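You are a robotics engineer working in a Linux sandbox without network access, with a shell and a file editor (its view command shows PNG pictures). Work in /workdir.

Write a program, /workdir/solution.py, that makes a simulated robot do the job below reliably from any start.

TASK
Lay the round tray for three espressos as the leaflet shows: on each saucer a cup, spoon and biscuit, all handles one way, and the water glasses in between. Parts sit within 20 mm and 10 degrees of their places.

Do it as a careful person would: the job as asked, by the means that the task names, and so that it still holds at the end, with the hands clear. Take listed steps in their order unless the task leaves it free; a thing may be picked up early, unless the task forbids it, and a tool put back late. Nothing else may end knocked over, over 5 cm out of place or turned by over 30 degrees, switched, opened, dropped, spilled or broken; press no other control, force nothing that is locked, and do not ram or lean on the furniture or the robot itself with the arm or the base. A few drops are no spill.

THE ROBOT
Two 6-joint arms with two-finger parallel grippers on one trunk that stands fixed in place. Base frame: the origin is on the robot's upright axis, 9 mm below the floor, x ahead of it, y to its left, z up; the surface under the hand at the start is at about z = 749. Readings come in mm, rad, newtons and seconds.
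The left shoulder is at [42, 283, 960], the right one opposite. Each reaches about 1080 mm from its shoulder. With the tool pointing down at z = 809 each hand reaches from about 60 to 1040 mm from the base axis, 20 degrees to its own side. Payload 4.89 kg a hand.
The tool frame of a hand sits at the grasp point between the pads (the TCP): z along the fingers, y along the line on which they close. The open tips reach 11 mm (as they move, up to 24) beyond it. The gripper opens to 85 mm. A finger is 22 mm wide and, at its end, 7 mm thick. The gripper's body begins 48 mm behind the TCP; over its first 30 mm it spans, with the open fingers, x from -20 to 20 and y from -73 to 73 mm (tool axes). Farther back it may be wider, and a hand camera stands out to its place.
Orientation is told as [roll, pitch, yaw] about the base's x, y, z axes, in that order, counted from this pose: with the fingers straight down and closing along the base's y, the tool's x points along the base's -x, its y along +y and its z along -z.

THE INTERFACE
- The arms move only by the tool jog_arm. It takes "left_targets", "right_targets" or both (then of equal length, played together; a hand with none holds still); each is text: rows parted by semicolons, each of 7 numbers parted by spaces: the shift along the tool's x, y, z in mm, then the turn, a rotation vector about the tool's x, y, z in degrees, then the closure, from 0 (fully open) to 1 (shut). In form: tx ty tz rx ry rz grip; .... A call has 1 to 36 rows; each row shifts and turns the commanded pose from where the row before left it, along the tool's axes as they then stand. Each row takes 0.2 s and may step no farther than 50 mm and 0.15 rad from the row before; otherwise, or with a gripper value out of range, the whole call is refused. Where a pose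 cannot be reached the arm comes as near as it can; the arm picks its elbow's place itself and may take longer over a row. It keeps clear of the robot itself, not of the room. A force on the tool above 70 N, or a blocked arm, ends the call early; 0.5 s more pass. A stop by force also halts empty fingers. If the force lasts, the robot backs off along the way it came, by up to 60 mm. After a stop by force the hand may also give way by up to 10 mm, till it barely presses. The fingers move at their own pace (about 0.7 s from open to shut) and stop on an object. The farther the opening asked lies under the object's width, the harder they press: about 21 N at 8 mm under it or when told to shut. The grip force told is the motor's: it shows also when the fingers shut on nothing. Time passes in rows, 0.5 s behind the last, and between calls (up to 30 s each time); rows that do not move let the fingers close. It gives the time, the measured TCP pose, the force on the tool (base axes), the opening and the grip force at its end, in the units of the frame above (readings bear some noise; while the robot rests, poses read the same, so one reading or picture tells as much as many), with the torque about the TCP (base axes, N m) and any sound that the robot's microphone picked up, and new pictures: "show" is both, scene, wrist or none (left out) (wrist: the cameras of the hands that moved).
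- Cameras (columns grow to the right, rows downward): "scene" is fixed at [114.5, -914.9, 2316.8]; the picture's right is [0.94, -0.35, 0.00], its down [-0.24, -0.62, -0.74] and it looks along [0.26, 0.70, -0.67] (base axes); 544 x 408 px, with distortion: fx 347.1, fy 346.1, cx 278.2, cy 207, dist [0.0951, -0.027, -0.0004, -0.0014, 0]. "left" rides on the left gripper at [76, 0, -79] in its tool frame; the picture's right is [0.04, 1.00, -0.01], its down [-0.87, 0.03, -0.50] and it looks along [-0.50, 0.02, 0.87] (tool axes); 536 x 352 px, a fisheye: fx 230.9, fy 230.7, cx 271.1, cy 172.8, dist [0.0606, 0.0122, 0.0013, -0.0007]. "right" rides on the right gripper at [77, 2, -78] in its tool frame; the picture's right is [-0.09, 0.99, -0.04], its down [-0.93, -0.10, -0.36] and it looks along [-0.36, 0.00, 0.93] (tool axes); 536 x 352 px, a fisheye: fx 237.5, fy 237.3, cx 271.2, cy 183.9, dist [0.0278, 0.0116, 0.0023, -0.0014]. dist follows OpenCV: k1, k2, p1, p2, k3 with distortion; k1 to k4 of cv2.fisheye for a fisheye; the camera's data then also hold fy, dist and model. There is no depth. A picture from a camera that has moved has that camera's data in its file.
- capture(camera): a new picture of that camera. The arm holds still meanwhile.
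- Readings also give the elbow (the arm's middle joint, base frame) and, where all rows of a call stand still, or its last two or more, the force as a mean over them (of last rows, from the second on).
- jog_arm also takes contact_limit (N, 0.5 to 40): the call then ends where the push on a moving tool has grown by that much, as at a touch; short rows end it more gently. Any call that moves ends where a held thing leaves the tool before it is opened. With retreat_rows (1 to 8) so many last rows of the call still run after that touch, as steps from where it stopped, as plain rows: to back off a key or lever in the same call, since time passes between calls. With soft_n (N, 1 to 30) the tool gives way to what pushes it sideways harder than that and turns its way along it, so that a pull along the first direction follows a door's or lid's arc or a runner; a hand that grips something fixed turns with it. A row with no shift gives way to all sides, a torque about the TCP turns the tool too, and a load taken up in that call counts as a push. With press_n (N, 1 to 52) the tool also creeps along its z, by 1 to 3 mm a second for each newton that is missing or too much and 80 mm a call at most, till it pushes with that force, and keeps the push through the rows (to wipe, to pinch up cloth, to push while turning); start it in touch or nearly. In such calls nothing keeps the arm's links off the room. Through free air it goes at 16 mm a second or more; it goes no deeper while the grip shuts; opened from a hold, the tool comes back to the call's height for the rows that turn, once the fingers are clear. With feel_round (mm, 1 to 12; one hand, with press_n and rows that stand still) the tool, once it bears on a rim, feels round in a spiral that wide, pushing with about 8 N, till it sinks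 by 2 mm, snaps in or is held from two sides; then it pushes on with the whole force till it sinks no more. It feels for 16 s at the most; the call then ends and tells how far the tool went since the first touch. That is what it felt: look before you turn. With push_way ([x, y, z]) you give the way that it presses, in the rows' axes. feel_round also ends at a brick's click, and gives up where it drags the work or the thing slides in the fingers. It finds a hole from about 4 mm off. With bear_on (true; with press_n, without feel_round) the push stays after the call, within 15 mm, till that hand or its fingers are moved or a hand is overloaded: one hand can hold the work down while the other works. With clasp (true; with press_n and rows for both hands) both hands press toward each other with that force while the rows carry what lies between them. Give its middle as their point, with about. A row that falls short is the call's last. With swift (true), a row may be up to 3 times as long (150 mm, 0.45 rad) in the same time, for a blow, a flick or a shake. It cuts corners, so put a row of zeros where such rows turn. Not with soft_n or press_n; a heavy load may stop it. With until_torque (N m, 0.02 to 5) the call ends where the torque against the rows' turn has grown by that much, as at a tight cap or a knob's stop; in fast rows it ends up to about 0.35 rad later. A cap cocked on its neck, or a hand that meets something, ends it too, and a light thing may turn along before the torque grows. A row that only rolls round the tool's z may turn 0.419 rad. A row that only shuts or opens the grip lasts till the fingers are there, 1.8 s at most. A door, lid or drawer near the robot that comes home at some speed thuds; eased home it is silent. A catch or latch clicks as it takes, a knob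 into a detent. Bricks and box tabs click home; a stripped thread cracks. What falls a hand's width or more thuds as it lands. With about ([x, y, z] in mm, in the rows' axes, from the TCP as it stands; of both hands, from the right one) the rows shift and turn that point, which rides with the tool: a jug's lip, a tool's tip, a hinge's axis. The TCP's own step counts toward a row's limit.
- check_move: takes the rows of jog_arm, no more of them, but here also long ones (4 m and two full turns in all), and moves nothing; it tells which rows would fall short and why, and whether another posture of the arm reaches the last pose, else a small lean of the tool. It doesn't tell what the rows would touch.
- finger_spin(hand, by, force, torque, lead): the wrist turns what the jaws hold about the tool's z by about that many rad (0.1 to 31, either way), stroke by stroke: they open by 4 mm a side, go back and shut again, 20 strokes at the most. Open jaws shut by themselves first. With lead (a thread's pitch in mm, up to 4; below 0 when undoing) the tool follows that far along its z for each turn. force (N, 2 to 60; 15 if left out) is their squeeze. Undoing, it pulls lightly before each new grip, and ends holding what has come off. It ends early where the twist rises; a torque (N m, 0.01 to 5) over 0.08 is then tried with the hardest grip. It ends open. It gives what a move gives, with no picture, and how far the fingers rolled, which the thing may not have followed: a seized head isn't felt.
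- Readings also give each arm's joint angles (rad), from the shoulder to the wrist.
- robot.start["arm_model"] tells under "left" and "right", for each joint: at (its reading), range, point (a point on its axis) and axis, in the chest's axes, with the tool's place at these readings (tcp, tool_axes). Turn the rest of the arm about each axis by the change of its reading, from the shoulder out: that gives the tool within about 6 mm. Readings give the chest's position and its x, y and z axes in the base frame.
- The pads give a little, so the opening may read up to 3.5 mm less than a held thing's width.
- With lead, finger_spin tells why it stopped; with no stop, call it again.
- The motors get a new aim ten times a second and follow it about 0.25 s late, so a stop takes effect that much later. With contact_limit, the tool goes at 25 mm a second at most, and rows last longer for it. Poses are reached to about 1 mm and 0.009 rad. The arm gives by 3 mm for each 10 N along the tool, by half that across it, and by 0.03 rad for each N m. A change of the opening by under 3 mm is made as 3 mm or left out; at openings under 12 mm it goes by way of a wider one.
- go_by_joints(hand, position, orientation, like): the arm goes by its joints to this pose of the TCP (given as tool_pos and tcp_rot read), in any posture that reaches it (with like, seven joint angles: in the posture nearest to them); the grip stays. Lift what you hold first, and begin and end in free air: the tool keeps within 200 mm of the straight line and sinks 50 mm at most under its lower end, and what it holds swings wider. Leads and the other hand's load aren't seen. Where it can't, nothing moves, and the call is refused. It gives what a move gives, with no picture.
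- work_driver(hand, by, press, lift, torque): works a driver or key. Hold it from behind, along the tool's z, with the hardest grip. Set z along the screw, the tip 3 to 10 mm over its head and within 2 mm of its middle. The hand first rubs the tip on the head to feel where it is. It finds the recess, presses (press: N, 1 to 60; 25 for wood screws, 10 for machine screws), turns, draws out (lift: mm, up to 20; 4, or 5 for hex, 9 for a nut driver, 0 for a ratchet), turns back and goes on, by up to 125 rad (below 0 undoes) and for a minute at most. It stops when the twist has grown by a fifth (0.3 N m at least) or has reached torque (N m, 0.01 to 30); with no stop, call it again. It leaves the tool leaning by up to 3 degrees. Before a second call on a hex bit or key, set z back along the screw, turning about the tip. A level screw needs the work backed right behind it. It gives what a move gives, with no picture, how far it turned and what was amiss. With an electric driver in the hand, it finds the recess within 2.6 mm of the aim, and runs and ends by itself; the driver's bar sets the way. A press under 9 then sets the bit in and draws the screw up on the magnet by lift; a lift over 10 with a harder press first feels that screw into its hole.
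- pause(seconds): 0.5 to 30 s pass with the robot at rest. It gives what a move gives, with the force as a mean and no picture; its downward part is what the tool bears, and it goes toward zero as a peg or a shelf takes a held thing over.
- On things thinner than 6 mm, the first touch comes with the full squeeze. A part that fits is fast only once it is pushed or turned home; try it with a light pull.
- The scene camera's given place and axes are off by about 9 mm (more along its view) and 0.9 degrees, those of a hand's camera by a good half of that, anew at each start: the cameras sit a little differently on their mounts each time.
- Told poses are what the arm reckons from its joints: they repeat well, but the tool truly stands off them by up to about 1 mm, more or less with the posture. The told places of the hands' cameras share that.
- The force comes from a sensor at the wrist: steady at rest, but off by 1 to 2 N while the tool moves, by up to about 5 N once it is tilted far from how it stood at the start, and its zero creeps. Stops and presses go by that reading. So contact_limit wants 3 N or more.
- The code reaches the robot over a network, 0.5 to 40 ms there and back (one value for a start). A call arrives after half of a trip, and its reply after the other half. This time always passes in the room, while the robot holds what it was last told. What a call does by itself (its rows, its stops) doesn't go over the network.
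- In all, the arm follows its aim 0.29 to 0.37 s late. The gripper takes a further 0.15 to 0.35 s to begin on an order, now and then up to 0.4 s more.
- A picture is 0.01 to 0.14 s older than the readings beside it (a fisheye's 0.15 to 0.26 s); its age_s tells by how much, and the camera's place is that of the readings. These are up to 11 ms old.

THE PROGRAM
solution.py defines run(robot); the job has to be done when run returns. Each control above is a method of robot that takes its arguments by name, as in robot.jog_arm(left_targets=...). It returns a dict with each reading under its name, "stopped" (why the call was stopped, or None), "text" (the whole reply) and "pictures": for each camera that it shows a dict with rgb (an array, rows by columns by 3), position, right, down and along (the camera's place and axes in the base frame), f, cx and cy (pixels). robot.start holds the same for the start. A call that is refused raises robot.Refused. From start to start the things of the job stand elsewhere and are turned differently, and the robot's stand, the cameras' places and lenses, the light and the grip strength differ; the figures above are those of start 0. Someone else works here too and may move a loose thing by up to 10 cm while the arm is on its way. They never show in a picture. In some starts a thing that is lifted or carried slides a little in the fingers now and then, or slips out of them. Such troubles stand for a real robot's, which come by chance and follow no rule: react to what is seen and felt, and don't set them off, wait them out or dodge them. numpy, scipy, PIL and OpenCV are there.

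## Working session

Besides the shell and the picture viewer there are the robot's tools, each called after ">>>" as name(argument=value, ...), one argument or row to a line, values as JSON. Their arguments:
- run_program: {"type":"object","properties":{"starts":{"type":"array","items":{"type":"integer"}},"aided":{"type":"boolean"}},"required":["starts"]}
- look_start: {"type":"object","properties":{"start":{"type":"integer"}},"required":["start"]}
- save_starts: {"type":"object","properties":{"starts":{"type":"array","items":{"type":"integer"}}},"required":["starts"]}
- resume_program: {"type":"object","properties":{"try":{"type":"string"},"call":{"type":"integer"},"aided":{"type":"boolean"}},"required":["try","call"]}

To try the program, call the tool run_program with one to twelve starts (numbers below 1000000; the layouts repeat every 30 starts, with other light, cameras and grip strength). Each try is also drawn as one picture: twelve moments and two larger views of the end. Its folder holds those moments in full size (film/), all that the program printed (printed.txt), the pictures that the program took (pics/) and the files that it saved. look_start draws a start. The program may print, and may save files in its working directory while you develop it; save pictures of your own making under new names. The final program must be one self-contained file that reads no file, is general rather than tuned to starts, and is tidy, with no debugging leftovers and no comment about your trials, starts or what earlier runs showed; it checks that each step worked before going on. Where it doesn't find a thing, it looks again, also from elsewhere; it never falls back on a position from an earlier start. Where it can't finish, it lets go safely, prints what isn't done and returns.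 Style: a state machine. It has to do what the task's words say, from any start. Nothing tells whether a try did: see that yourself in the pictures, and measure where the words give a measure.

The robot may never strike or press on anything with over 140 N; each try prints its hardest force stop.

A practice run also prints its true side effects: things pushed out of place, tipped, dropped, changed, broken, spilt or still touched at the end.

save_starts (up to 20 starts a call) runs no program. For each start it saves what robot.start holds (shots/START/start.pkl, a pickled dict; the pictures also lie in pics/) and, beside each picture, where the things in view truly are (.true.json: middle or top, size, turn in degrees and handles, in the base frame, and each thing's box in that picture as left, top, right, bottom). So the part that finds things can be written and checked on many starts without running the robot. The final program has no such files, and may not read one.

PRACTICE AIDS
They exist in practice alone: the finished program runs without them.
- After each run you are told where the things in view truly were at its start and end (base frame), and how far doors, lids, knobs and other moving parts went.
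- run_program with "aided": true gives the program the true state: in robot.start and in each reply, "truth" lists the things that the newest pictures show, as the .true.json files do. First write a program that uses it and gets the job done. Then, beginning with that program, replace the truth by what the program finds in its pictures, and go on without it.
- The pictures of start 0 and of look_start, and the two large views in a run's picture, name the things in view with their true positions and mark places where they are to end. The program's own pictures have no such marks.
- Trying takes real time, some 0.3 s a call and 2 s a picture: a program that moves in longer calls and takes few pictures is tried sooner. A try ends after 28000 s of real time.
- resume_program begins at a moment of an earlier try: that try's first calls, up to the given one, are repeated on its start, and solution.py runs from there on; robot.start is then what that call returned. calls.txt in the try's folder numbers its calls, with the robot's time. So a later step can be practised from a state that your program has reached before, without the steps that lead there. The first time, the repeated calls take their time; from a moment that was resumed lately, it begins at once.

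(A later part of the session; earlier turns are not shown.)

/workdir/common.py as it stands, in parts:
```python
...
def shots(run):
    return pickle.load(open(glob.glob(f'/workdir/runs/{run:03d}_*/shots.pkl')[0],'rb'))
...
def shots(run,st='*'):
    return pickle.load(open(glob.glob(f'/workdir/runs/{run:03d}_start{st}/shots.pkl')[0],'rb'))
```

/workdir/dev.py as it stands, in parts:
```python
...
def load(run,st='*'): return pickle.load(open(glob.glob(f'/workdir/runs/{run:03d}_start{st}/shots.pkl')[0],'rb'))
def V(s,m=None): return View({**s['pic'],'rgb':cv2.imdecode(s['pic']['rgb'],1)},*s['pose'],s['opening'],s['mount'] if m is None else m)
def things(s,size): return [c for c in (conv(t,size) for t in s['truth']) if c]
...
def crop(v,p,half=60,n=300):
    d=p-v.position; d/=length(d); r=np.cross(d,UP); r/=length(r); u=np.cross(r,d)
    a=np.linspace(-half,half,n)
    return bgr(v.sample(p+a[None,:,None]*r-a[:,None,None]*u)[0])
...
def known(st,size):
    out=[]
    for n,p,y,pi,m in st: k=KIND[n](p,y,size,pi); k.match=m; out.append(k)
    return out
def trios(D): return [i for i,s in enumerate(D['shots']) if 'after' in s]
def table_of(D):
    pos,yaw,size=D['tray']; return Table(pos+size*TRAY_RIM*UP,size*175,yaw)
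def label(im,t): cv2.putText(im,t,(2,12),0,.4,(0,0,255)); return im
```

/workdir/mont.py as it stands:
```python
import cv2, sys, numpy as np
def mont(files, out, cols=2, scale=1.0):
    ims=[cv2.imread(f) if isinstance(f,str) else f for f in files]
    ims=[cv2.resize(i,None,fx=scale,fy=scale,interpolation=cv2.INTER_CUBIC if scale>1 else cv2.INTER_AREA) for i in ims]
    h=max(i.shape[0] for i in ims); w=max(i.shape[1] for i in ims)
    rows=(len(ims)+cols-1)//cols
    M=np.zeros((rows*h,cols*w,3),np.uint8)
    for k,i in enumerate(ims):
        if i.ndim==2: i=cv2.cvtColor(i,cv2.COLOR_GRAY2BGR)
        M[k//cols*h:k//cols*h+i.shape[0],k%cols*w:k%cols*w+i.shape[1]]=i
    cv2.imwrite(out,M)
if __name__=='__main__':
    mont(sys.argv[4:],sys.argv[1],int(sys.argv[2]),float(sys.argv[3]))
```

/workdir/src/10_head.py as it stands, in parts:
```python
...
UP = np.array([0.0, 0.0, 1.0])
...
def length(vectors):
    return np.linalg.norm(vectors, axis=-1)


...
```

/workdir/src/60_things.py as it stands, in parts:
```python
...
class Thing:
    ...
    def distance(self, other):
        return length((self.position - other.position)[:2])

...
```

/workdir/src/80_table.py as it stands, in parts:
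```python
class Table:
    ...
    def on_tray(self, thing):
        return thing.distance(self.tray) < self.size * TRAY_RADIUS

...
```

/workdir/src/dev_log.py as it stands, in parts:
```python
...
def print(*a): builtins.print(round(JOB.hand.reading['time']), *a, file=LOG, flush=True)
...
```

```bash
cd /workdir && cat src/45_hand.py src/70_plan.py src/30_gripper.py
```

```text
class Hand:
    """One arm with its gripper and its camera."""

    def __init__(self, robot, side):
        self.robot, self.side, self.reading = robot, side, robot.start
        self.arm = Arm(robot.start["arm_model"][side], np.array(robot.start["chest position"]))
        self.opening = FULL_OPENING
        self.mount = np.zeros(6)
        self.eye = (np.array(robot.start["pictures"][side]["position"]) - self.position) @ self.axes
        self.home = self.arm.base * [1, 1.9, 1] + [400, 0, 130]

    @property
    def position(self):
        return np.array(self.reading[self.side + "_tool_pos"], float)

    @property
    def axes(self):
        return Rotation.from_euler("xyz", self.reading[self.side + "_tcp_rot"]).as_matrix() @ TOOL_DOWN

    @property
    def width(self):
        return self.reading[self.side + "_gripper_width"]

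    @property
    def holds(self):
        return self.width > self.opening + 1.5 and self.reading[self.side + "_gripper_force"] > 5

    def jog(self, steps, **options):
        """Play steps of shift and turn; tells why they were stopped, if so."""
        closure = 1 - self.opening / FULL_OPENING
        for first in range(0, len(steps), 36):
            rows = "; ".join(" ".join(f"{value:.4f}" for value in (*step, closure)) for step in steps[first:first + 36])
            self.reading = self.robot.jog_arm(**{self.side + "_targets": rows}, **options)
            if self.reading["stopped"]:
                break
        return self.reading["stopped"]

    def steps_to(self, position, axes, pace, level):
        """Steps to a pose that start and end gently; pace is the share of the top speed."""
        positions, frames = self.arm.route((self.position, self.axes), (position, axes), level, 800)
        effort = np.maximum(length(np.diff(positions, axis=0)) / 46,
                            length(rotvec_of(frames[1:] @ frames[:-1].transpose(0, 2, 1))) / 0.135)
        effort = np.append(0, np.cumsum(effort + 1e-9)) / pace
        count = int(np.ceil(effort[-1])) + 2
        speeds = np.minimum(np.minimum(np.arange(count) + 1, count - np.arange(count)), 3)
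        marks = np.append(0, np.cumsum(speeds)) * effort[-1] / speeds.sum()
        stops = np.round(np.interp(marks, effort, np.arange(len(effort)))).astype(int)
        return [[*(positions[b] - positions[a]) @ frames[a], *np.degrees(rotvec_of(frames[a].T @ frames[b]))]
                for a, b in zip(stops, stops[1:])]

    def move(self, position, axes, pace=1.0, level=False):
        """Go through free air."""
        stopped = self.jog(self.steps_to(position, axes, pace, level) + [np.zeros(6)])
        if stopped or length(self.position - position) > 12:
            raise Trouble(f"the {self.side} hand did not arrive: {stopped or 'out of reach'}")

    def feel(self, position, axes, force=4.0):
        """Go slowly until something is touched; tells how much of the way is left."""
        self.jog(self.steps_to(position, axes, 0.08, True), contact_limit=force)
        return length(self.position - position)

    def grip(self, opening):
        self.opening = float(np.clip(opening, 0, FULL_OPENING))
        self.jog(np.zeros((2, 6)))

    def touch(self, point):
        """The height of the surface near a point, felt with the shut fingers."""
        self.opening, spot = 0.0, point + tip_depth(0) * UP
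        self.move(spot + 35 * UP, TOOL_DOWN)
        short = self.feel(spot - 12 * UP, TOOL_DOWN, 3)
        height = self.position[2] - tip_depth(0)
        self.move(self.arm.drawn_in(spot + HOVER * UP, TOOL_DOWN), TOOL_DOWN)
        if short < 2:
            raise Trouble("the tray's floor was not felt")
        return height

    def park(self):
        if length(self.position - self.home) > 20:
            self.move(self.home, TOOL_DOWN)

    def view(self):
        picture = self.robot.capture(camera=self.side)["pictures"][self.side]
        return View(picture, self.position, self.axes, min(self.width, FULL_OPENING), self.mount)

    def look(self, target, distance, lean=(0, 0), roll=None, aside=0.0):
        """View a point from above, along a line that leans forward and to the left as nearly as asked."""
        leans = np.radians(np.arange(-45, 46, 5))
        forward, left, spin = combinations(leans, leans, np.radians(np.arange(0, 360, 15)))
        sight = turn(np.stack([left, -forward, 0 * spin], -1))
        axes = sight @ yawed(spin) @ turn([0, 0.28, 0]) @ turn([aside, 0, 0]) @ TOOL_DOWN
        positions = target + distance * sight[:, :, 2] - axes @ self.eye
        rolls = self.arm.solve(positions, axes)[1]
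        if roll is None:
            cost = 0.04 * np.abs(rolls - self.arm.solve(self.position, self.axes)[1])
        else:
            cost = 0.3 * np.abs(rolls - roll)
        cost += np.hypot(forward - lean[0], 3 * (left - lean[1]))
        cost[~self.arm.reaches(positions, axes, 15) | (positions[:, 2] < target[2] + 90)] = np.inf
        best = cost.argmin()
        if np.isinf(cost[best]):
            raise Trouble(f"the {self.side} hand cannot look there")
        self.opening = FULL_OPENING
        self.move(positions[best], axes[best])
        return self.view()

    def bulk(self, positions, axes, opening):
        """Middles and radii of balls that cover the gripper, the camera and the wrist in these poses."""
        gripper = np.concatenate(gripper_parts(opening))
        local = np.concatenate([gripper, [self.eye + [5, 0, -15], [0, 0, -170], [0, 0, -205]]])
        elbow, cuff, knuckle, centre = np.moveaxis(self.arm.solve(positions, axes)[3], -2, 0)
        wrist = np.stack([0.8 * cuff + 0.2 * elbow, cuff, knuckle, centre], -2)
        middles = np.concatenate([positions[:, None] + local @ axes.transpose(0, 2, 1), wrist], 1)
        return middles, np.concatenate([np.zeros(len(gripper)), [32, 45, 45, 55, 70, 70, 70]])


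Plan = namedtuple("Plan", "cost hand thing place pick put")


def gaps(middles, radii, posts):
    """For each pose and post, the least gap between the post and the pose's balls."""
    least = np.full((len(middles), len(posts)), np.inf)
    low, high = middles.min(0) - radii[:, None], middles.max(0) + radii[:, None]
    for index, (x, y, top, radius, slope) in enumerate(posts):
        near = (low[:, 2] < top + 30) & (np.maximum(low[:, :2] - [x, y], [x, y] - high[:, :2]).max(1) < radius + 30)
        if near.any():
            points = middles[:, near]
            aside = np.hypot(points[..., 0] - x, points[..., 1] - y) - radius
            above = points[..., 2] - top - slope * np.minimum(aside, 0)
            gap = np.hypot(np.maximum(aside, 0), np.maximum(above, 0)) + np.minimum(np.maximum(aside, above), 0)
            least[:, index] = (gap - radii[near]).min(1)
    return least


class Planner:
    """Chooses the hand and the grasp that move one thing among the others."""

    DETOUR = 1.5

    def __init__(self, hands, table, thing, failed):
        self.hands, self.table, self.thing, self.failed = hands, table, thing, failed
        self.posts = table.posts(without=thing)
        self.rated = {}

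    def rate(self, hand, thing):
        """For each grasp of a thing where it stands: its cost and the tool's pose."""
        offsets, frames, awkward = thing.grasps()
        turns = yawed(thing.yaw + np.arange(thing.symmetry) * 2 * np.pi / thing.symmetry)
        positions, axes = thing.position + offsets @ turns.transpose(0, 2, 1), turns[:, None] @ frames
        slack, roll, out, _ = hand.arm.solve(positions, axes)
        cost = (awkward + 0.3 * np.maximum(1 - slack / 30, 0) ** 2 + 0.004 * roll ** 2
                + 1.5 * np.maximum(-dot(axes[..., 2], out), 0) ** 2)
        for position, frame in self.failed:
            cost += 0.6 * ((length(positions - position) < 8) & (axes[..., 2] @ frame[:, 2] > 0.98))
        able = hand.arm.reaches(positions, axes) & hand.arm.reaches(positions + 30 * UP, axes)
        cost[~able] = np.inf
        if able.any():
            posts = np.concatenate([self.posts, thing.in_the_way()])
            stages = [(thing.slide, thing.opening), (0, thing.opening if thing.slide else thing.grip_width)]
            gap = np.min([gaps(*hand.bulk((positions - back * axes[..., 2])[able], axes[able], opening), posts)
                          for back, opening in stages], 0)
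            gap[:, posts[:, 2] > self.table.height + 45] -= 3
            if not thing.bite:
                # The tips stay above the wide things that a flat one lies on.
                wide = posts[:, 3] > 50
                rise = np.clip(0.3 - gap[:, wide].min(1), 0, 9)
                gap[:, wide] += rise[:, None]
                positions[able] += np.outer(rise, UP)
                cost[able] += 0.15 * rise
            tight = np.maximum(1 - gap / 10, 0) ** 2 + np.maximum(-gap, 0)
            cost[able] += np.where(gap.min(1) > -2, tight.sum(1), np.inf)
        best = cost.argmin(0), np.arange(len(offsets))
        return cost[best], positions[best], axes[best]

    def rating(self, hand, thing):
        if (hand, thing) not in self.rated:
            self.rated[hand, thing] = self.rate(hand, thing)
        return self.rated[hand, thing]

    def direct(self, thing, place):
        """The best way from one pose to another in a single grasp; it costs infinity if there is none."""
        plan = Plan(np.inf, None, thing, place, None, None)
        for hand in self.hands:
            pick_cost, *picks = self.rating(hand, thing)
            if np.isfinite(pick_cost).any():
                put_cost, *puts = self.rating(hand, place)
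                cost = pick_cost + put_cost
                best = cost.argmin()
                if cost[best] < plan.cost:
                    plan = Plan(cost[best], hand, thing, place, [pose[best] for pose in picks], [pose[best] for pose in puts])
        return plan

    def stops(self):
        """Free poses in which a cup or glass can stand for a while."""
        thing, stops = self.thing, []
        others = self.posts[self.posts[:, 3] < 50]
        for place in self.table.vacated + (self.table.places(Glass) if isinstance(thing, Cup) else []):
            for yaw in np.radians(np.arange(0, 360 / thing.symmetry, 60)):
                stop = type(thing)(place.position, yaw, thing.size)
                own = stop.posts()[:, None]
                if stop.distance(thing) > 30 and (length(own[..., :2] - others[:, :2]) > own[..., 3] + others[:, 3] + 2).all():
                    stops.append(stop)
        return stops

    def to(self, place):
        """The first move on the way to a place, with the cost of the whole way."""
        plan = self.direct(self.thing, place)
        for stop in self.stops() if self.thing.tall and plan.cost > self.DETOUR + 0.5 else ():
            first = self.direct(self.thing, stop)
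            cost = first.cost + self.DETOUR + self.direct(stop, place).cost
            if cost < plan.cost:
                plan = first._replace(cost=cost)
        return plan

    def aside(self):
        """The best move out of the way."""
        return cheapest(self.direct(self.thing, stop) for stop in self.stops())


def cheapest(plans):
    return min(plans, key=lambda plan: plan.cost, default=Plan(np.inf, *[None] * 5))
def tip_depth(opening):
    """How far the finger tips stand out beyond the TCP."""
    return np.sqrt(57.5 ** 2 - (opening / 2 - 5.7) ** 2) - 33.4


def gripper_parts(opening):
    """Points on the surface of each convex part of the gripper, in the tool's frame."""
    y, z = opening / 2, tip_depth(opening)
    crank_y, crank_z = 56 + 0.09 * opening, -64 - 0.28 * opening
    outlines = [
        (11, [(y, z), (y + 7.5, z), (y + 11.5, z - 14), (y + 15, z - 38), (y, z - 38)]),
        (14, [(y + 2, z - 38), (y + 15, z - 38), (y + 31, z - 46), (y + 31, z - 58), (y + 2, z - 50)]),
        (20, [(y + 3, z - 39), (y + 14, z - 42), (y + 14, z - 50), (20, -82), (8, -73)]),
        (14, [(y + 20, z - 48), (y + 31, z - 47), (crank_y + 7, crank_z + 7), (crank_y + 7, crank_z - 7), (30, -88)]),
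        (38, [(0, -64), (38, -72), (42, -145), (0, -145)]),
    ]
    parts = []
    for half_width, corners in outlines:
        corners = np.array(corners)
        edge = np.concatenate([np.linspace(a, b, int(length(b - a) / (0.6 * half_width)) + 1, endpoint=False)
                               for a, b in zip(corners, np.roll(corners, -1, 0))])
        part = np.concatenate([np.insert(edge, 0, x, 1) for x in (-half_width, 0, half_width)])
        parts += [part, part * [1, -1, 1]]
    return parts
```

```bash
cd /workdir && cat dev.py t15.py t17.py res.py sub.py; ls runs | awk -F_ '{print $1}' | uniq -c | tail -8; df -h . | tail -1
```

```text
import pickle,glob,time,sys
from mont import mont
for f in sorted(glob.glob('/workdir/src/[0-9]*.py')): exec(compile(open(f).read(),f,'exec'))
np.set_printoptions(precision=1,suppress=True,linewidth=200)
def conv(t, s):
    for K in ORDER:
        if K.name in t['name']:
            p = np.array(t['centre'][:2] + [t['foot_top_z'][0]]); y = np.radians(t['yaw'])
            if K is Cup: p -= 11 * s * heading(y)
            if K is Spoon: p[2] = t['centre'][2] - 5.5
            if K is Biscuit: p[2] = t['centre'][2] - 4.5
            k = K(p, y, s); k.t = t
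            return k
def load(run,st='*'): return pickle.load(open(glob.glob(f'/workdir/runs/{run:03d}_start{st}/shots.pkl')[0],'rb'))
def V(s,m=None): return View({**s['pic'],'rgb':cv2.imdecode(s['pic']['rgb'],1)},*s['pose'],s['opening'],s['mount'] if m is None else m)
def things(s,size): return [c for c in (conv(t,size) for t in s['truth']) if c]
def bgr(im): return np.ascontiguousarray(im.clip(0,255)[...,::-1].astype(np.uint8))
def crop(v,p,half=60,n=300):
    d=p-v.position; d/=length(d); r=np.cross(d,UP); r/=length(r); u=np.cross(r,d)
    a=np.linspace(-half,half,n)
    return bgr(v.sample(p+a[None,:,None]*r-a[:,None,None]*u)[0])
KIND={K.name:K for K in ORDER}
def known(st,size):
    out=[]
    for n,p,y,pi,m in st: k=KIND[n](p,y,size,pi); k.match=m; out.append(k)
    return out
def trios(D): return [i for i,s in enumerate(D['shots']) if 'after' in s]
def table_of(D):
    pos,yaw,size=D['tray']; return Table(pos+size*TRAY_RIM*UP,size*175,yaw)
def label(im,t): cv2.putText(im,t,(2,12),0,.4,(0,0,255)); return im
from dev import *
import copy,os
from multiprocessing import Pool
cv2.setNumThreads(1); np.set_printoptions(precision=2)
def collect(K,pat='runs/01[78]_*/shots.pkl'):
    out=[]
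    for f in sorted(glob.glob(pat)):
        D=pickle.load(open(f,'rb')); done=set()
        if not D['tray']: continue
        size=D['tray'][2]; S=D['shots']
        for n,i in enumerate(trios(D)):
            T=things(S[i],size); c=np.append(S[i]['target'][:2],D['tray'][0][2])
            near=[t for t in T if type(t) is K and length((t.position-c)[:2])<90 and not any(K in(Spoon,Biscuit) and o is not t and type(o) in(Spoon,Biscuit,Cup) and o.distance(t)<(55 if type(o) is Cup or length((t.position-D['tray'][0])[:2])<180 else 30) for o in T)]
            key=tuple(tuple(np.round(t.position/6)) for t in near)
            if key in done and (near or n%12): continue
            done.add(key); out.append((f[5:17],i,S[i:i+3],size,c,T,near))
    return out
def run1(it):
    f,i,ss,size,c,T,near=it; K=CUR['K']; R=[]
    F=CUR['F'](K,size,[V(s) for s in ss],[] if K.tall else [t for t in T if type(t) is Cup]); got=[]; ref=F.refine
    F.refine=lambda t:(got.append(ref(t)),got[-1])[1]; F.search(c,110); got=[k for k in got if k.in_sight>.55]
    for t in near:
        m=sorted([k for k in got if k.distance(t)<10 and (k.angle(t)<15 or K.tall)],key=lambda k:-k.match); k=m[0] if m else ref(t)
        R.append(('T' if m else 'M',f,i,k.match,k.likeness,*getattr(k,'parts',(0,0)),*((k.position-t.position)@yawed(t.yaw)),np.degrees(wrap(k.yaw-t.yaw,2*np.pi/K.symmetry)),t.t['tilt'],*k.position))
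    for k in got:
        if not any(type(t) is K and (k.distance(t)<15 and k.angle(t)<20 or k.clashes(t)) for t in T): R.append(('F',f,i,k.match,k.likeness,*getattr(k,'parts',(0,0)),0,0,0,0,0,*k.position))
    return R
CUR={}
def ev(lab,K,F,I):
    t0=time.time(); CUR.update(K=K,F=F)
    with Pool(2) as p: R=sum(p.map(run1,I),[])
    A={c:np.array([r[3:] for r in R if r[0]==c]).reshape(-1,12) for c in 'TMF'}; T=A['T']; e=T[T[:,8]<15,4:8]
    print(lab,'T',len(T),'M',len(A['M']),A['M'][:,8],'F',len(A['F']),round(time.time()-t0),'s; err mean',e.mean(0),'sd',e.std(0),'max',abs(e).max(0))
    for j,n in enumerate(('match','like','p0','p1')): print('   ',n,np.percentile(T[:,j],[0,2,5,10,50]),'false',np.sort(A['F'][:,j])[::-1][:5])
    return R
def showR(rs,I,half=62,n=150):
    ims=[]
    for r in rs:
        it=[x for x in I if x[:2]==r[1:3]][0]; ims+=[label(crop(V(s),np.array(r[-3:])+[0,0,5],half,n),f'{r[0]} {r[5]:.2f} {r[6]:.2f} {r[9]:.0f} {r[10]:.0f}') for s in it[2]]
    mont(ims,'v/a.png',9)
from dev import *
np.set_printoptions(precision=2)
def cases(L,half=70,n=150,cols=9):
    ims=[]
    for run,st,i,name,p in L:
        D=load(run,st); size=D['tray'][2]; S=D['shots']; vs=[V(s) for s in S[i:i+3]]
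        T=[t for t in known(S[i]['before']+S[i]['after'],size)]; t=min((t for t in T if t.name==name),key=lambda t:length(t.position[:2]-p)); K=type(t)
        k=Finder(K,size,vs,[] if K.tall else [c for c in T if c.name=='cup']).refine(t)
        print(st,i,k.position-[0,0,D['tray'][0][2]],round(np.degrees(k.yaw)),round(k.pitch,2),'match',round(k.match,2),'like',round(k.likeness,2),'sight',round(k.in_sight,2),np.array(getattr(k,'parts',0)))
        for v in vs:
            v.rgb=v.rgb.copy(); im=crop(v,k.position+5*UP,half,n); o=np.vstack(K.EDGES)[::2,:3]; o=k.at(o+k.pitch*o[:,:1]*UP)
            c=k.position+5*UP; d=unit(c-v.position); r=unit(np.cross(d,UP)); u=np.cross(r,d); q=o-v.position; q=q/(q@d)[:,None]*length(c-v.position)
            for x,y in zip(q@r,-q@u): cv2.circle(im,(int(n/2+x*n/2/half),int(n/2+y*n/2/half)),0,(0,255,0))
            ims.append(label(im,f'{st} {i}'))
    mont(ims,'v/a.png',cols)
import sys,glob,re,numpy as np
for f in sorted(glob.glob(f'/workdir/runs/{int(sys.argv[1]):03d}_*/log.txt')):
    print('==',f.split('/')[-2]); rails=0
    for l in open(f):
        l=l.rstrip()
        if ' have ' in l: continue
        if 'touch pick' in l and (float(l.split()[-1])<8 or int(l.split()[0])<60): rails+=1; continue
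        m=re.search(r'cost (\S+) w (\S+) ERR \[(.*?)\] (\S+) (\S+)',l)
        if m and 'STOPOVER' not in l:
            e=np.array(m[3].split(),float)
            if float(m[1])<4 and np.hypot(*e[:2])<7 and abs(float(m[4]))<5 and float(m[5])>.04: continue
        print(re.sub(r'; the commanded.*|stopped in row \d+ ','',l)[:140])
    print('touches',rails-1)
def sub(f,*pairs):
    s=open(f).read()
    for a,b in pairs:
        assert a in s,(f,a)
        s=s.replace(a,b)
    open(f,'w').write(s)
      4 012
      1 013
      1 014
      2 015
      4 016
      4 017
      4 018
      8 019
/dev/vda        252G  4.4G   77G   6% /
```

```bash
cd /workdir && cat > t18.py <<'EOF'
from dev import *
ims=[]
for st in range(201,209):
    D=load(19,st); S=D['shots']; size=D['tray'][2]; tb=table_of(D); row=[]
    got={}
    for i in trios(D):
        T=known(S[i]['before'],size); c=S[i]['target']
        for t in T:
            if t.name=='spoon' and length((t.position-c)[:2])<60:
                key='board' if not tb.on_tray(t) else 'cup' if any(o.name=='cup' and o.distance(t)<60 for o in T) else 'saucer'
                got.setdefault(key,(i,t))
    for key in ('board','saucer','cup'):
        if key in got:
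            i,t=got[key]; ims+=[label(crop(V(s),t.position+5*UP,65,150),f'{st} {i}') for s in S[i:i+3]]
        else: ims+=[np.zeros((150,150,3),np.uint8)]*3
mont(ims,'v/a.png',9)
EOF
python t18.py
```

```text
(no output)
```

View /workdir/v/a.png

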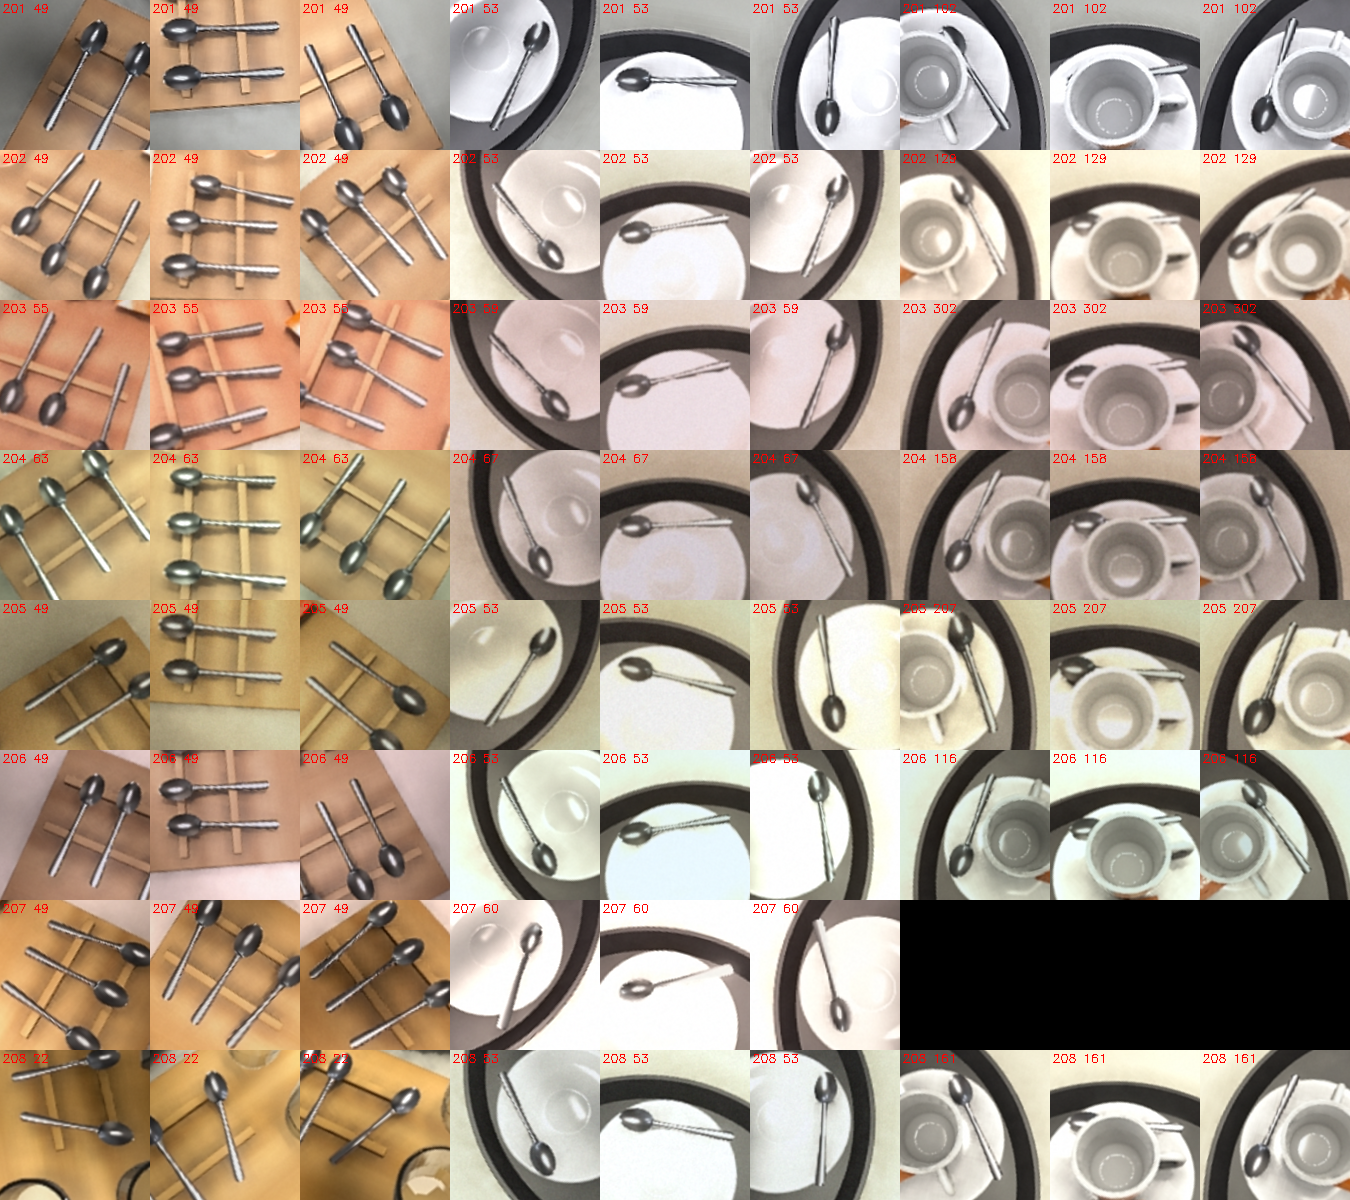

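```bash
cd /workdir && for k in spoon biscuit; do for f in runs/017_*/log.txt runs/019_*/log.txt; do grep -h "^[0-9]* $k [0-9]" $f | head -4 | awk -v s=${f:14:3} '{printf "%s ", s; print}' | sed -E 's/ +/ /g; s/(spoon|biscuit) //; s/cost //; s/ERR //' ; done | paste - - | cut -c1-200; echo; done
```

```text
127 335 0 left 0.8 w -0.2 [ 0.2 -1.7 -1.9] 2.2 0.16 true [-0.9 -0.3 -0.9] 1.0	127 430 1 left 1.2 w -0.2 [-3.3 -2.9 -2.6] 5.7 0.24 true [-3.9 -3.3 -1.9] 4.0
134 381 0 right 1.8 w 1.2 [-2. -1.6 0. ] 4.4 0.24 true [-2.7 -1.8 -0.1] 2.8	134 467 1 right 1.6 w 1.2 [-1.1 -0.7 -1.5] 5.0 0.18 true [-1. -0.9 -0.1] 3.8
134 524 2 right 3.5 w 0.9 [-5.1 -1.9 6.4] 4.1 0.18 true [-3.4 -1.7 -0.1] 5.8	143 321 0 left 0.9 w -0.4 [-4.7 -3.4 -1.1] 6.7 0.25 true [-5. -2.1 -0.6] 5.2
143 357 0 left 2.0 w -0.1 [ 0.6 -1.2 -0.8] 1.1 0.16 true [-0.1 0.2 0.4] 0.2	143 444 1 right 2.0 w 2.0 [-7.2 -1.3 -4.1] 3.2 0.19 true [-4.6 -1.1 -0.6] 6.2
143 498 2 right 2.3 w 0.9 [-0.7 -0.7 -2.6] 2.8 0.13 true [-0.1 0. 0.4] 1.2	201 343 0 right 0.9 w 0.2 [-4.9 -0.6 -1.5] 7.9 0.19
201 378 0 right 1.4 w -0.2 [-5.6 -0.7 -1.1] 5.3 0.19	201 416 1 right 0.9 w -0.2 [-3.7 -3.1 -1.5] 5.0 0.23
201 455 2 right 1.3 w -0.2 [-0.7 -0.1 0.4] 2.6 0.24	202 335 0 left 0.8 w 0.1 [-1.3 0.2 -1.9] 6.5 0.18
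202 389 0 left 1.6 w -0.4 [ 0.4 -0.2 0. ] 2.1 0.17	202 435 1 right 0.9 w -0.4 [-2.8 0.2 -6. ] 3.7 0.18
202 506 2 right 1.4 w 1.1 [-1.6 0.3 -5.6] 1.9 0.17	203 352 0 left 1.1 w -0.2 [-1.7 1.7 -1.1] 1.9 0.17
203 432 1 right 2.0 w 2.1 [-3.2 -3.9 -3.8] 6.3 0.2	203 475 1 left 2.2 w -0.2 [-1. 0.4 -2.6] 0.7 0.19
203 534 2 right 1.9 w 1.8 [-2.7 -2. -4.5] 5.1 0.16	204 405 0 left 1.1 w -0.1 [ 0.3 -0.8 -2.6] 2.8 0.12
204 483 1 right 1.1 w 0.2 [-4. -0.3 -1.2] 7.8 0.17	204 529 1 left 1.9 w -0.1 [-1.4 1. -9. ] 3.5 0.06
204 671 2 left 2.0 w -0.1 [137.2 82.1 -2.6] 2.8 0.12	205 332 0 right 1.0 w -0.1 [-111.6 -300.9 -1.7] 4.5 0.24
205 372 0 right 1.2 w -0.1 [-3.5 -3.3 0. ] 3.9 0.18	205 428 1 right 5.9 w -0.1 [-3.4 -2.8 -3. ] 3.3 0.2
206 337 0 left 1.1 w -0.1 [-1.6 0.2 -1.5] 2.6 0.18	206 383 1 right 1.0 w -0.1 [-5.7 -1.8 -1.3] 10.2 0.26
206 428 1 left 1.6 w -0.1 [-0.9 0.6 -8.2] 0.7 0.15	206 470 2 right 1.7 w -0.1 [-1.5 -2.3 -7.9] 4.4 0.14
207 366 0 right 1.0 w -4.1 [-143.6 -293.1 -4.8] 6.5 0.29	207 410 0 right 0.8 w -0.0 [-142.1 -293.4 -4.4] 6.0 0.19
207 520 0 right 2.6 w -0.3 [-3.2 3.6 3. ] 4.4 -0.09	208 342 0 left 0.9 w 0.1 [-1.6 -2.6 -2.2] 2.6 0.17
208 415 1 right 1.0 w -0.3 [-2.2 0.9 -4.5] 2.1 0.17	

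127 1358 0 right 5.4 w -0.2 [ 4.9 -1.4 -7.1] 4.5 0.26 true [ 5.4 -2.2 -6.2] 4.0	127 1415 1 right 1.5 w -0.2 [ 6.8 -0.5 -9.4] -1.1 0.26 true [ 7. -0.6 -6.2] -1.0
127 1472 2 right 2.2 w -0.2 [ 1.8 -0.9 -6. ] 2.1 0.24 true [ 2.7 -1.8 -6.2] 2.0	134 564 0 right 1.5 w -0.4 [ 2.5 -0.4 -6.8] -1.4 0.27 true [ 3.7 -1.4 -4.3] -1.2
134 607 1 right 1.6 w -0.4 [ 2.3 0.3 -6.8] 0.7 0.27 true [ 3.4 -0.1 -4.3] 0.8	134 648 2 right 2.0 w -0.4 [ 2.7 0. -6.8] -1.4 0.28 true [ 3.9 -0.6 -5.3] -1.2
143 538 0 right 1.6 w -0.2 [ 2.7 1. -6.8] 1.7 0.28 true [ 3.9 0.8 -4.8] 1.2	143 580 1 right 1.5 w -0.2 [ 4.7 -1.3 -8.6] -6.6 0.28 true [ 6. -1.8 -4.8] -5.8
143 724 2 right 1.4 w -0.2 [ 3.2 0.9 -7.5] -1.4 0.27 true [ 4.5 0.9 -4.8] -1.8	201 494 0 right 1.3 w -0.2 [ 2.1 0.2 -6.7] 1.8 0.33
201 538 1 right 1.3 w -0.2 [ 4.2 -2.4 -7.1] -2.1 0.32	201 575 2 right 1.3 w -0.2 [ 2.4 -0.6 -6.4] -0.3 0.33
202 548 0 right 1.4 w 0.0 [ 5.1 -0. -7.1] 5.6 0.26	202 590 1 right 1.6 w 0.0 [ 7.1 -1.8 -7.9] 0.3 0.3
202 659 2 right 1.5 w 0.0 [ 5.7 -0.6 -6.8] -1.4 0.28	203 574 0 right 1.7 w -0.1 [ 6.5 0.1 -7.9] 6.2 0.33
203 1118 1 right 1.6 w -0.1 [ 6. 1.3 -8.6] 9.0 0.32	203 1167 1 left 3.8 w -0.1 [ 5.9 0.8 -7.5] 5.2 0.31
204 735 0 right 1.5 w -0.1 [ 1.6 0.1 -6.4] 0.3 0.31	204 781 1 right 1.6 w -0.1 [ 7.5 -0.3 -9. ] -2.8 0.33
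204 827 2 right 1.9 w -0.1 [ 6.7 0.2 -8.2] -3.8 0.32	205 834 0 right 1.6 w 0.2 [ 7.3 0.6 -8.2] -0.7 0.36
205 918 1 right 1.4 w -0.2 [ 3.4 -0.5 -8.6] 1.7 0.35	205 966 2 right 1.5 w -0.2 [ 3.1 -2.6 -6.7] -1.4 0.34
206 511 0 right 1.5 w -0.0 [ 3.5 -0.2 -7.5] 4.2 0.31	206 552 1 right 1.5 w -0.0 [ 6. -0.2 -8.6] 0.0 0.33
206 594 2 right 1.9 w -0.0 [ 7.1 -0.1 -7.9] 2.4 0.34	207 1544 0 right 1.4 w -0.2 [ 2.1 -0.5 -6. ] -0.4 0.3
207 1593 1 right 1.4 w -0.2 [ 3. 0.5 -7.5] 2.4 0.31	207 1641 2 right 1.3 w -0.2 [ 3.1 0.4 -7.9] -1.0 0.3
208 729 0 right 1.6 w 0.0 [ 3.6 -1.1 -7.1] 3.8 0.35	208 774 1 right 3.1 w -0.4 [ 0.4 0.2 -6.4] 1.1 0.35
208 823 2 right 1.4 w -0.4 [ 4.5 2. -8.2] -0.7 0.34	
```

```bash
cd /workdir && cat src/dev_drop.py; grep -v " have " runs/019_start203/log.txt | sed -n '8,60p' | cut -c1-130
```

```text
rng = np.random.default_rng(int(time.time() * 1000) % 100000)
def update(self, views, target, afresh):
    for v in views: v.rec.update(tag='trio', target=target, before=state_of(self), afresh=afresh)
    seen = [c for c in (conv(t, self.size) for t in views[-1].truth) if c]
    near = lambda t: length((t.position - target)[:2]) < 200
    self.things = [t for t in self.things if not near(t)] + [t for t in seen if near(t)]
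    views[0].rec['after'] = state_of(self)
Table.update = update
N = [0]
def next_place(self):
    N[0] += 1; t = self.table
    if N[0] > 22: return self.finish
    kind = Spoon if N[0] % 3 else Biscuit
    self.slot = kind, N[0]
    thing = t.all_of(kind)[rng.integers(len(t.all_of(kind)))]
    if t.rails: thing = t.nearest(self.plan.thing); kind = type(thing)
    for _ in range(10):
        r = rng.choice([rng.uniform(0, 130), rng.uniform(0, 130), rng.uniform(130, 240)]); a = rng.uniform(0, 7) if r < 130 else rng.choice([-1, 1]) * rng.uniform(1.2, 2.1)
        self.place = kind(t.tray.at(r * heading(a) + 40 * UP), rng.uniform(0, 7), t.size)
        self.plan = self.planner(thing).direct(thing, self.place)
        if self.plan.cost < 5: break
    print('try', kind.name, 'r', round(thing.distance(t.tray) / t.size), 'z', round(thing.position[2] - t.height), 'tilt', thing.t['tilt'], 'cost', round(self.plan.cost, 1))
    return self.reach if self.plan.hand else self.next_place
Job.next_place = next_place
Table.is_unchanged = lambda *a: True
def check(self):
    r = _check(self); print('   ok w', self.w); return r
Job.check = check
393    touch pick 7.2
432 spoon 1 right cost 2.0 w 2.1 ERR [-3.2 -3.9 -3.8] 6.3 0.2
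475 spoon 1 left cost 2.2 w -0.2 ERR [-1.   0.4 -2.6] 0.7 0.19
497    touch pick 6.3
534 spoon 2 right cost 1.9 w 1.8 ERR [-2.7 -2.  -4.5] 5.1 0.16
574 biscuit 0 right cost 1.7 w -0.1 ERR [ 6.5  0.1 -7.9] 6.2 0.33
594    STOP stopped in row 1 (right hand): the held thing left the tool; the commanded pose is now the measured one
594 grasp: the fingers did not get the biscuit
606    gone 106 spoon [917.6 121.2 770.1]
606    new 106 spoon [896.3 116.5 764.7] 0.09
654 spoon 0 left cost 1.4 w -0.2 ERR [-1.3 -0.9 -1.9] 2.3 0.15
670 grasp: the fingers did not get the biscuit
685    gone 123 spoon [920.3 118.1 757. ]
697 grasp: the fingers did not get the biscuit
706    new 127 spoon [911.4 115.7 764. ] 0.11
745 spoon 0 left cost 2.3 w -0.2 ERR [-0.2 -0.9 -1.1] 2.6 0.17
751    gone 137 spoon [921.7 120.  767.9]
763    STOP stopped in row 2 (left hand): the held thing left the tool; the commanded pose is now the measured one
763 grasp: the fingers did not get the biscuit
772    new 141 spoon [912.6 113.2 764.3] 0.05
810 spoon 0 left cost 1.9 w -0.2 ERR [-4.6 -3.3 -1. ] 9.4 0.17
849 spoon 0 left cost 2.0 w -0.2 ERR [-0.4  0.7 -0.8] 1.9 0.17
856    gone 158 spoon [920.6 122.  768.2]
868    STOP stopped in row 2 (left hand): the held thing left the tool; the commanded pose is now the measured one
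868 grasp: the fingers did not get the biscuit
877    new 162 spoon [903.8 112.2 764. ] 0.06
917 spoon 0 left cost 1.6 w -0.2 ERR [-2.3 -1.  -1.9] 3.7 0.16
933 grasp: the fingers did not get the biscuit
957 grasp: the fingers did not get the biscuit
967    gone 183 spoon [919.1 119.3 765.7]
999    gone 189 spoon [921.9  69.2 764.7]
999    new 189 spoon [793.4  28.8 769.5] 0.01
1016    STOP stopped in row 2 (right hand): the held thing left the tool; the commanded pose is now the measured one
1016 grasp: the fingers did not get the biscuit
1028    gone 193 spoon [793.4  28.8 769.5]
1048    new 196 spoon [919.5 119.1 759.1] 0.11
1061    STOP stopped in row 2 (left hand): the held thing left the tool; the commanded pose is now the measured one
1061 grasp: the fingers did not get the biscuit
1118 biscuit 1 right cost 1.6 w -0.1 ERR [ 6.   1.3 -8.6] 9.0 0.32
1167    gone 214 spoon [760.8 176.  767.5]
1167    new 214 spoon [748.8 164.8 757.6] 0.02
1167 biscuit 1 left cost 3.8 w -0.1 ERR [ 5.9  0.8 -7.5] 5.2 0.31
1206 spoon 1 left cost 1.7 w -0.2 ERR [-0.9  0.4 -2.2] 1.4 0.17
1228    touch pick 2.6
1232 grasp: the fingers did not get the biscuit
1254    changed 234 biscuit
1276 grasp: the fingers did not get the biscuit
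1301 grasp: the fingers did not get the biscuit
1332 grasp: the fingers did not get the biscuit
1357 grasp: the fingers did not get the biscuit
1380    changed 269 biscuit
1402 grasp: the fingers did not get the biscuit
1430 grasp: the fingers did not get the biscuit
```

```bash
cd /workdir && cat > t19.py <<'EOF'
from dev import *
np.set_printoptions(precision=1)
D=load(19,203); S=D['shots']; size=D['tray'][2]; tb=table_of(D); ims=[]
print(size,tb.height)
for i in trios(D):
    T=known(S[i]['after'],size); c=S[i]['target']
    for t in T:
        if t.name=='biscuit' and length((t.position-c)[:2])<25 and (not tb.on_tray(t) or i<130):
            print(i,round(S[i]['time']),t.position-[0,0,tb.height],round(np.degrees(t.yaw)))
            if len(ims)<36: ims+=[label(crop(V(s),t.position+5*UP,60,150),f'{i}') for s in S[i:i+3]]
mont(ims,'v/a.png',9)
EOF
python t19.py; grep -n "" runs/019_start203/calls.txt | awk '$0~/12[23][0-9]\./' | cut -c1-200 | head -12
```

```text
1.036855798195618 747.2084023440297
95 538 [ 858.9 -312.1   18.5] 121
99 570 [838.3 108.4  17. ] 107
102 578 [838.4 108.   17. ] 108
106 602 [839.3 110.4  17.8] 110
116 657 [839.8 110.9  17.8] 110
120 675 [841.1 110.2  18.1] 108
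123 681 [841.1 110.5  17.8] 108
127 702 [841.2 110.   18.9] 107
203 1081 [ 928.1 -310.2   18.5] 128
224 1217 [ 800.8 -324.    15. ] 11
228 1237 [ 796.4 -327.7   21.8] 11
231 1244 [ 795.9 -322.7   19.5] 10
235 1256 [ 797.  -322.4   20.6] 10
238 1263 [ 803.6 -321.3   21.8] 9
242 1280 [ 800.1 -321.8   19.9] 8
245 1288 [ 799.7 -321.7   19.5] 9
249 1308 [ 803.6 -321.6   22.1] 9
252 1314 [ 804.7 -326.5   22.5] 11
256 1337 [ 801.1 -327.1   19.8] 11
259 1343 [ 800.9 -326.9   19.1] 11
263 1363 [ 795.5 -323.    20.6] 9
266 1369 [ 795.3 -323.1   20.2] 9
270 1382 [ 796.7 -322.6   20.6] 9
273 1389 [ 803.3 -321.8   21.8] 8
276 1406 [ 799.7 -322.    19.1] 9
279 1413 [ 799.9 -321.8   19.5] 9
282 1437 [ 795.8 -323.    20.6] 9
285 1443 [ 795.6 -323.    20.6] 9
288 1461 [ 797.8 -325.8   10.1] 10
674:674 1220.5 s jog_arm
675:675 1220.6 s capture
676:676 1223.7 s jog_arm
677:677 1223.8 s capture
678:678 1225.9 s jog_arm
679:679 1228.3 s jog_arm
680:680 1229.8 s jog_arm
681:681 1231.7 s jog_arm
682:682 1233.4 s jog_arm
683:683 1235.3 s jog_arm
684:684 1237.2 s jog_arm
685:685 1237.2 s capture
```

View /workdir/v/a.png

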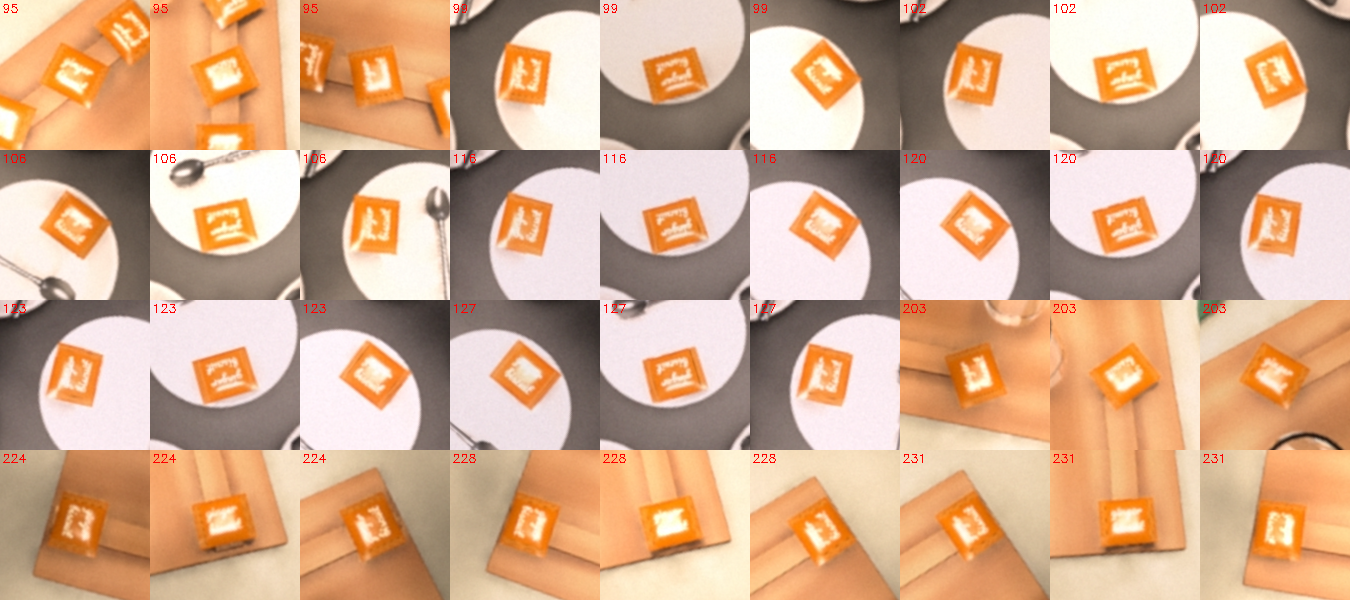

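```bash
cd /workdir
ls runs/019_start203; cat src/20_arm.py | sed -n '/def route/,$p'
cat > t20.py <<'EOF'
from dev import *
ims=[]
for f in sorted(glob.glob('runs/018_*/shots.pkl')):
    D=pickle.load(open(f,'rb')); S=D['shots']; size=D['tray'][2]; tb=table_of(D); n=0; seen=[]
    for i in trios(D):
        for t in things(S[i],size):
            if t.name=='spoon' and length((t.position-S[i]['target'])[:2])<60 and tb.on_tray(t) and n<3 and all(t.distance(o)>10 for o in seen):
                n+=1; seen.append(t); ims+=[label(crop(V(s),t.position+5*UP,65,150),f'{i}') for s in S[i:i+3]]
mont(ims,'v/a.png',9)
for f in sorted(glob.glob('runs/017_*/shots.pkl')):
    D=pickle.load(open(f,'rb'))
    if D['tray']:
        S=D['shots']; size=D['tray'][2]; i=trios(D)
        print([(t.name,t.t['tilt']) for j in (i[3],i[-1]) for t in things(S[j],size) if t.name in('spoon','biscuit')],[round(p,2) for n,_,_,p,_ in D['end'] if n=='spoon'])
EOF
python t20.py
```

```text
calls.txt
film
film.png
log.txt
pics
printed.txt
shots.pkl
solution.py
    def route(self, start, goal, level, count):
        """Poses from start to goal within the joints' ranges; with level, a load does not tilt."""
        share = np.linspace(0, 1, count)[:, None]
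        leans, spins = [], []
        for _, axes in (start, goal):
            normal = np.cross(-UP, axes[:, 2])
            lean = normal * np.arccos(np.clip(-axes[2, 2], -1, 1)) / max(length(normal), 1e-9)
            leans.append(lean)
            spins.append(rotvec_of(turn(-lean) @ axes @ TOOL_DOWN)[2])
        best = None
        for whole in (0, -2 * np.pi, 2 * np.pi):
            sweep = wrap(spins[1] - spins[0]) + whole
            swept = yawed(share[:, 0] * sweep)
            if level:
                lean = np.einsum("nij,nj->ni", swept, leans[0] + share * (yawed(-sweep) @ leans[1] - leans[0]))
            else:
                lean = leans[0] + share * (leans[1] - leans[0])
            axes = turn(lean) @ swept @ yawed(spins[0]) @ TOOL_DOWN
            positions = start[0] + share * (goal[0] - start[0])
            slack = self.solve(positions, axes)[0]
            positions = self.drawn_in(positions, axes, np.minimum(slack[0] + share[:, 0] * (slack[-1] - slack[0]), 20))
            jump = np.abs(np.diff(self.solve(positions, axes)[1])).max()
            if best is None or jump < best[0]:
                best = jump, positions, axes
        return best[1:]


[('spoon', 1), ('biscuit', 0), ('spoon', 1), ('biscuit', 0), ('spoon', 1), ('biscuit', 0), ('spoon', 12), ('biscuit', 13), ('spoon', 6), ('biscuit', 12), ('spoon', 11), ('biscuit', 14)] [np.float64(0.01), np.float64(0.02)]
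[('spoon', 4), ('biscuit', 0), ('spoon', 1), ('biscuit', 0), ('spoon', 3), ('biscuit', 0), ('spoon', 13), ('biscuit', 15), ('spoon', 12), ('biscuit', 15), ('spoon', 12), ('biscuit', 14)] [np.float64(0.02), np.float64(-0.04), np.float64(0.01)]
[('spoon', 0), ('spoon', 3), ('biscuit', 0), ('spoon', 2), ('biscuit', 0), ('spoon', 11), ('biscuit', 14), ('spoon', 15), ('biscuit', 14), ('spoon', 15), ('biscuit', 14)] [np.float64(0.04), np.float64(0.01), np.float64(0.01)]
```

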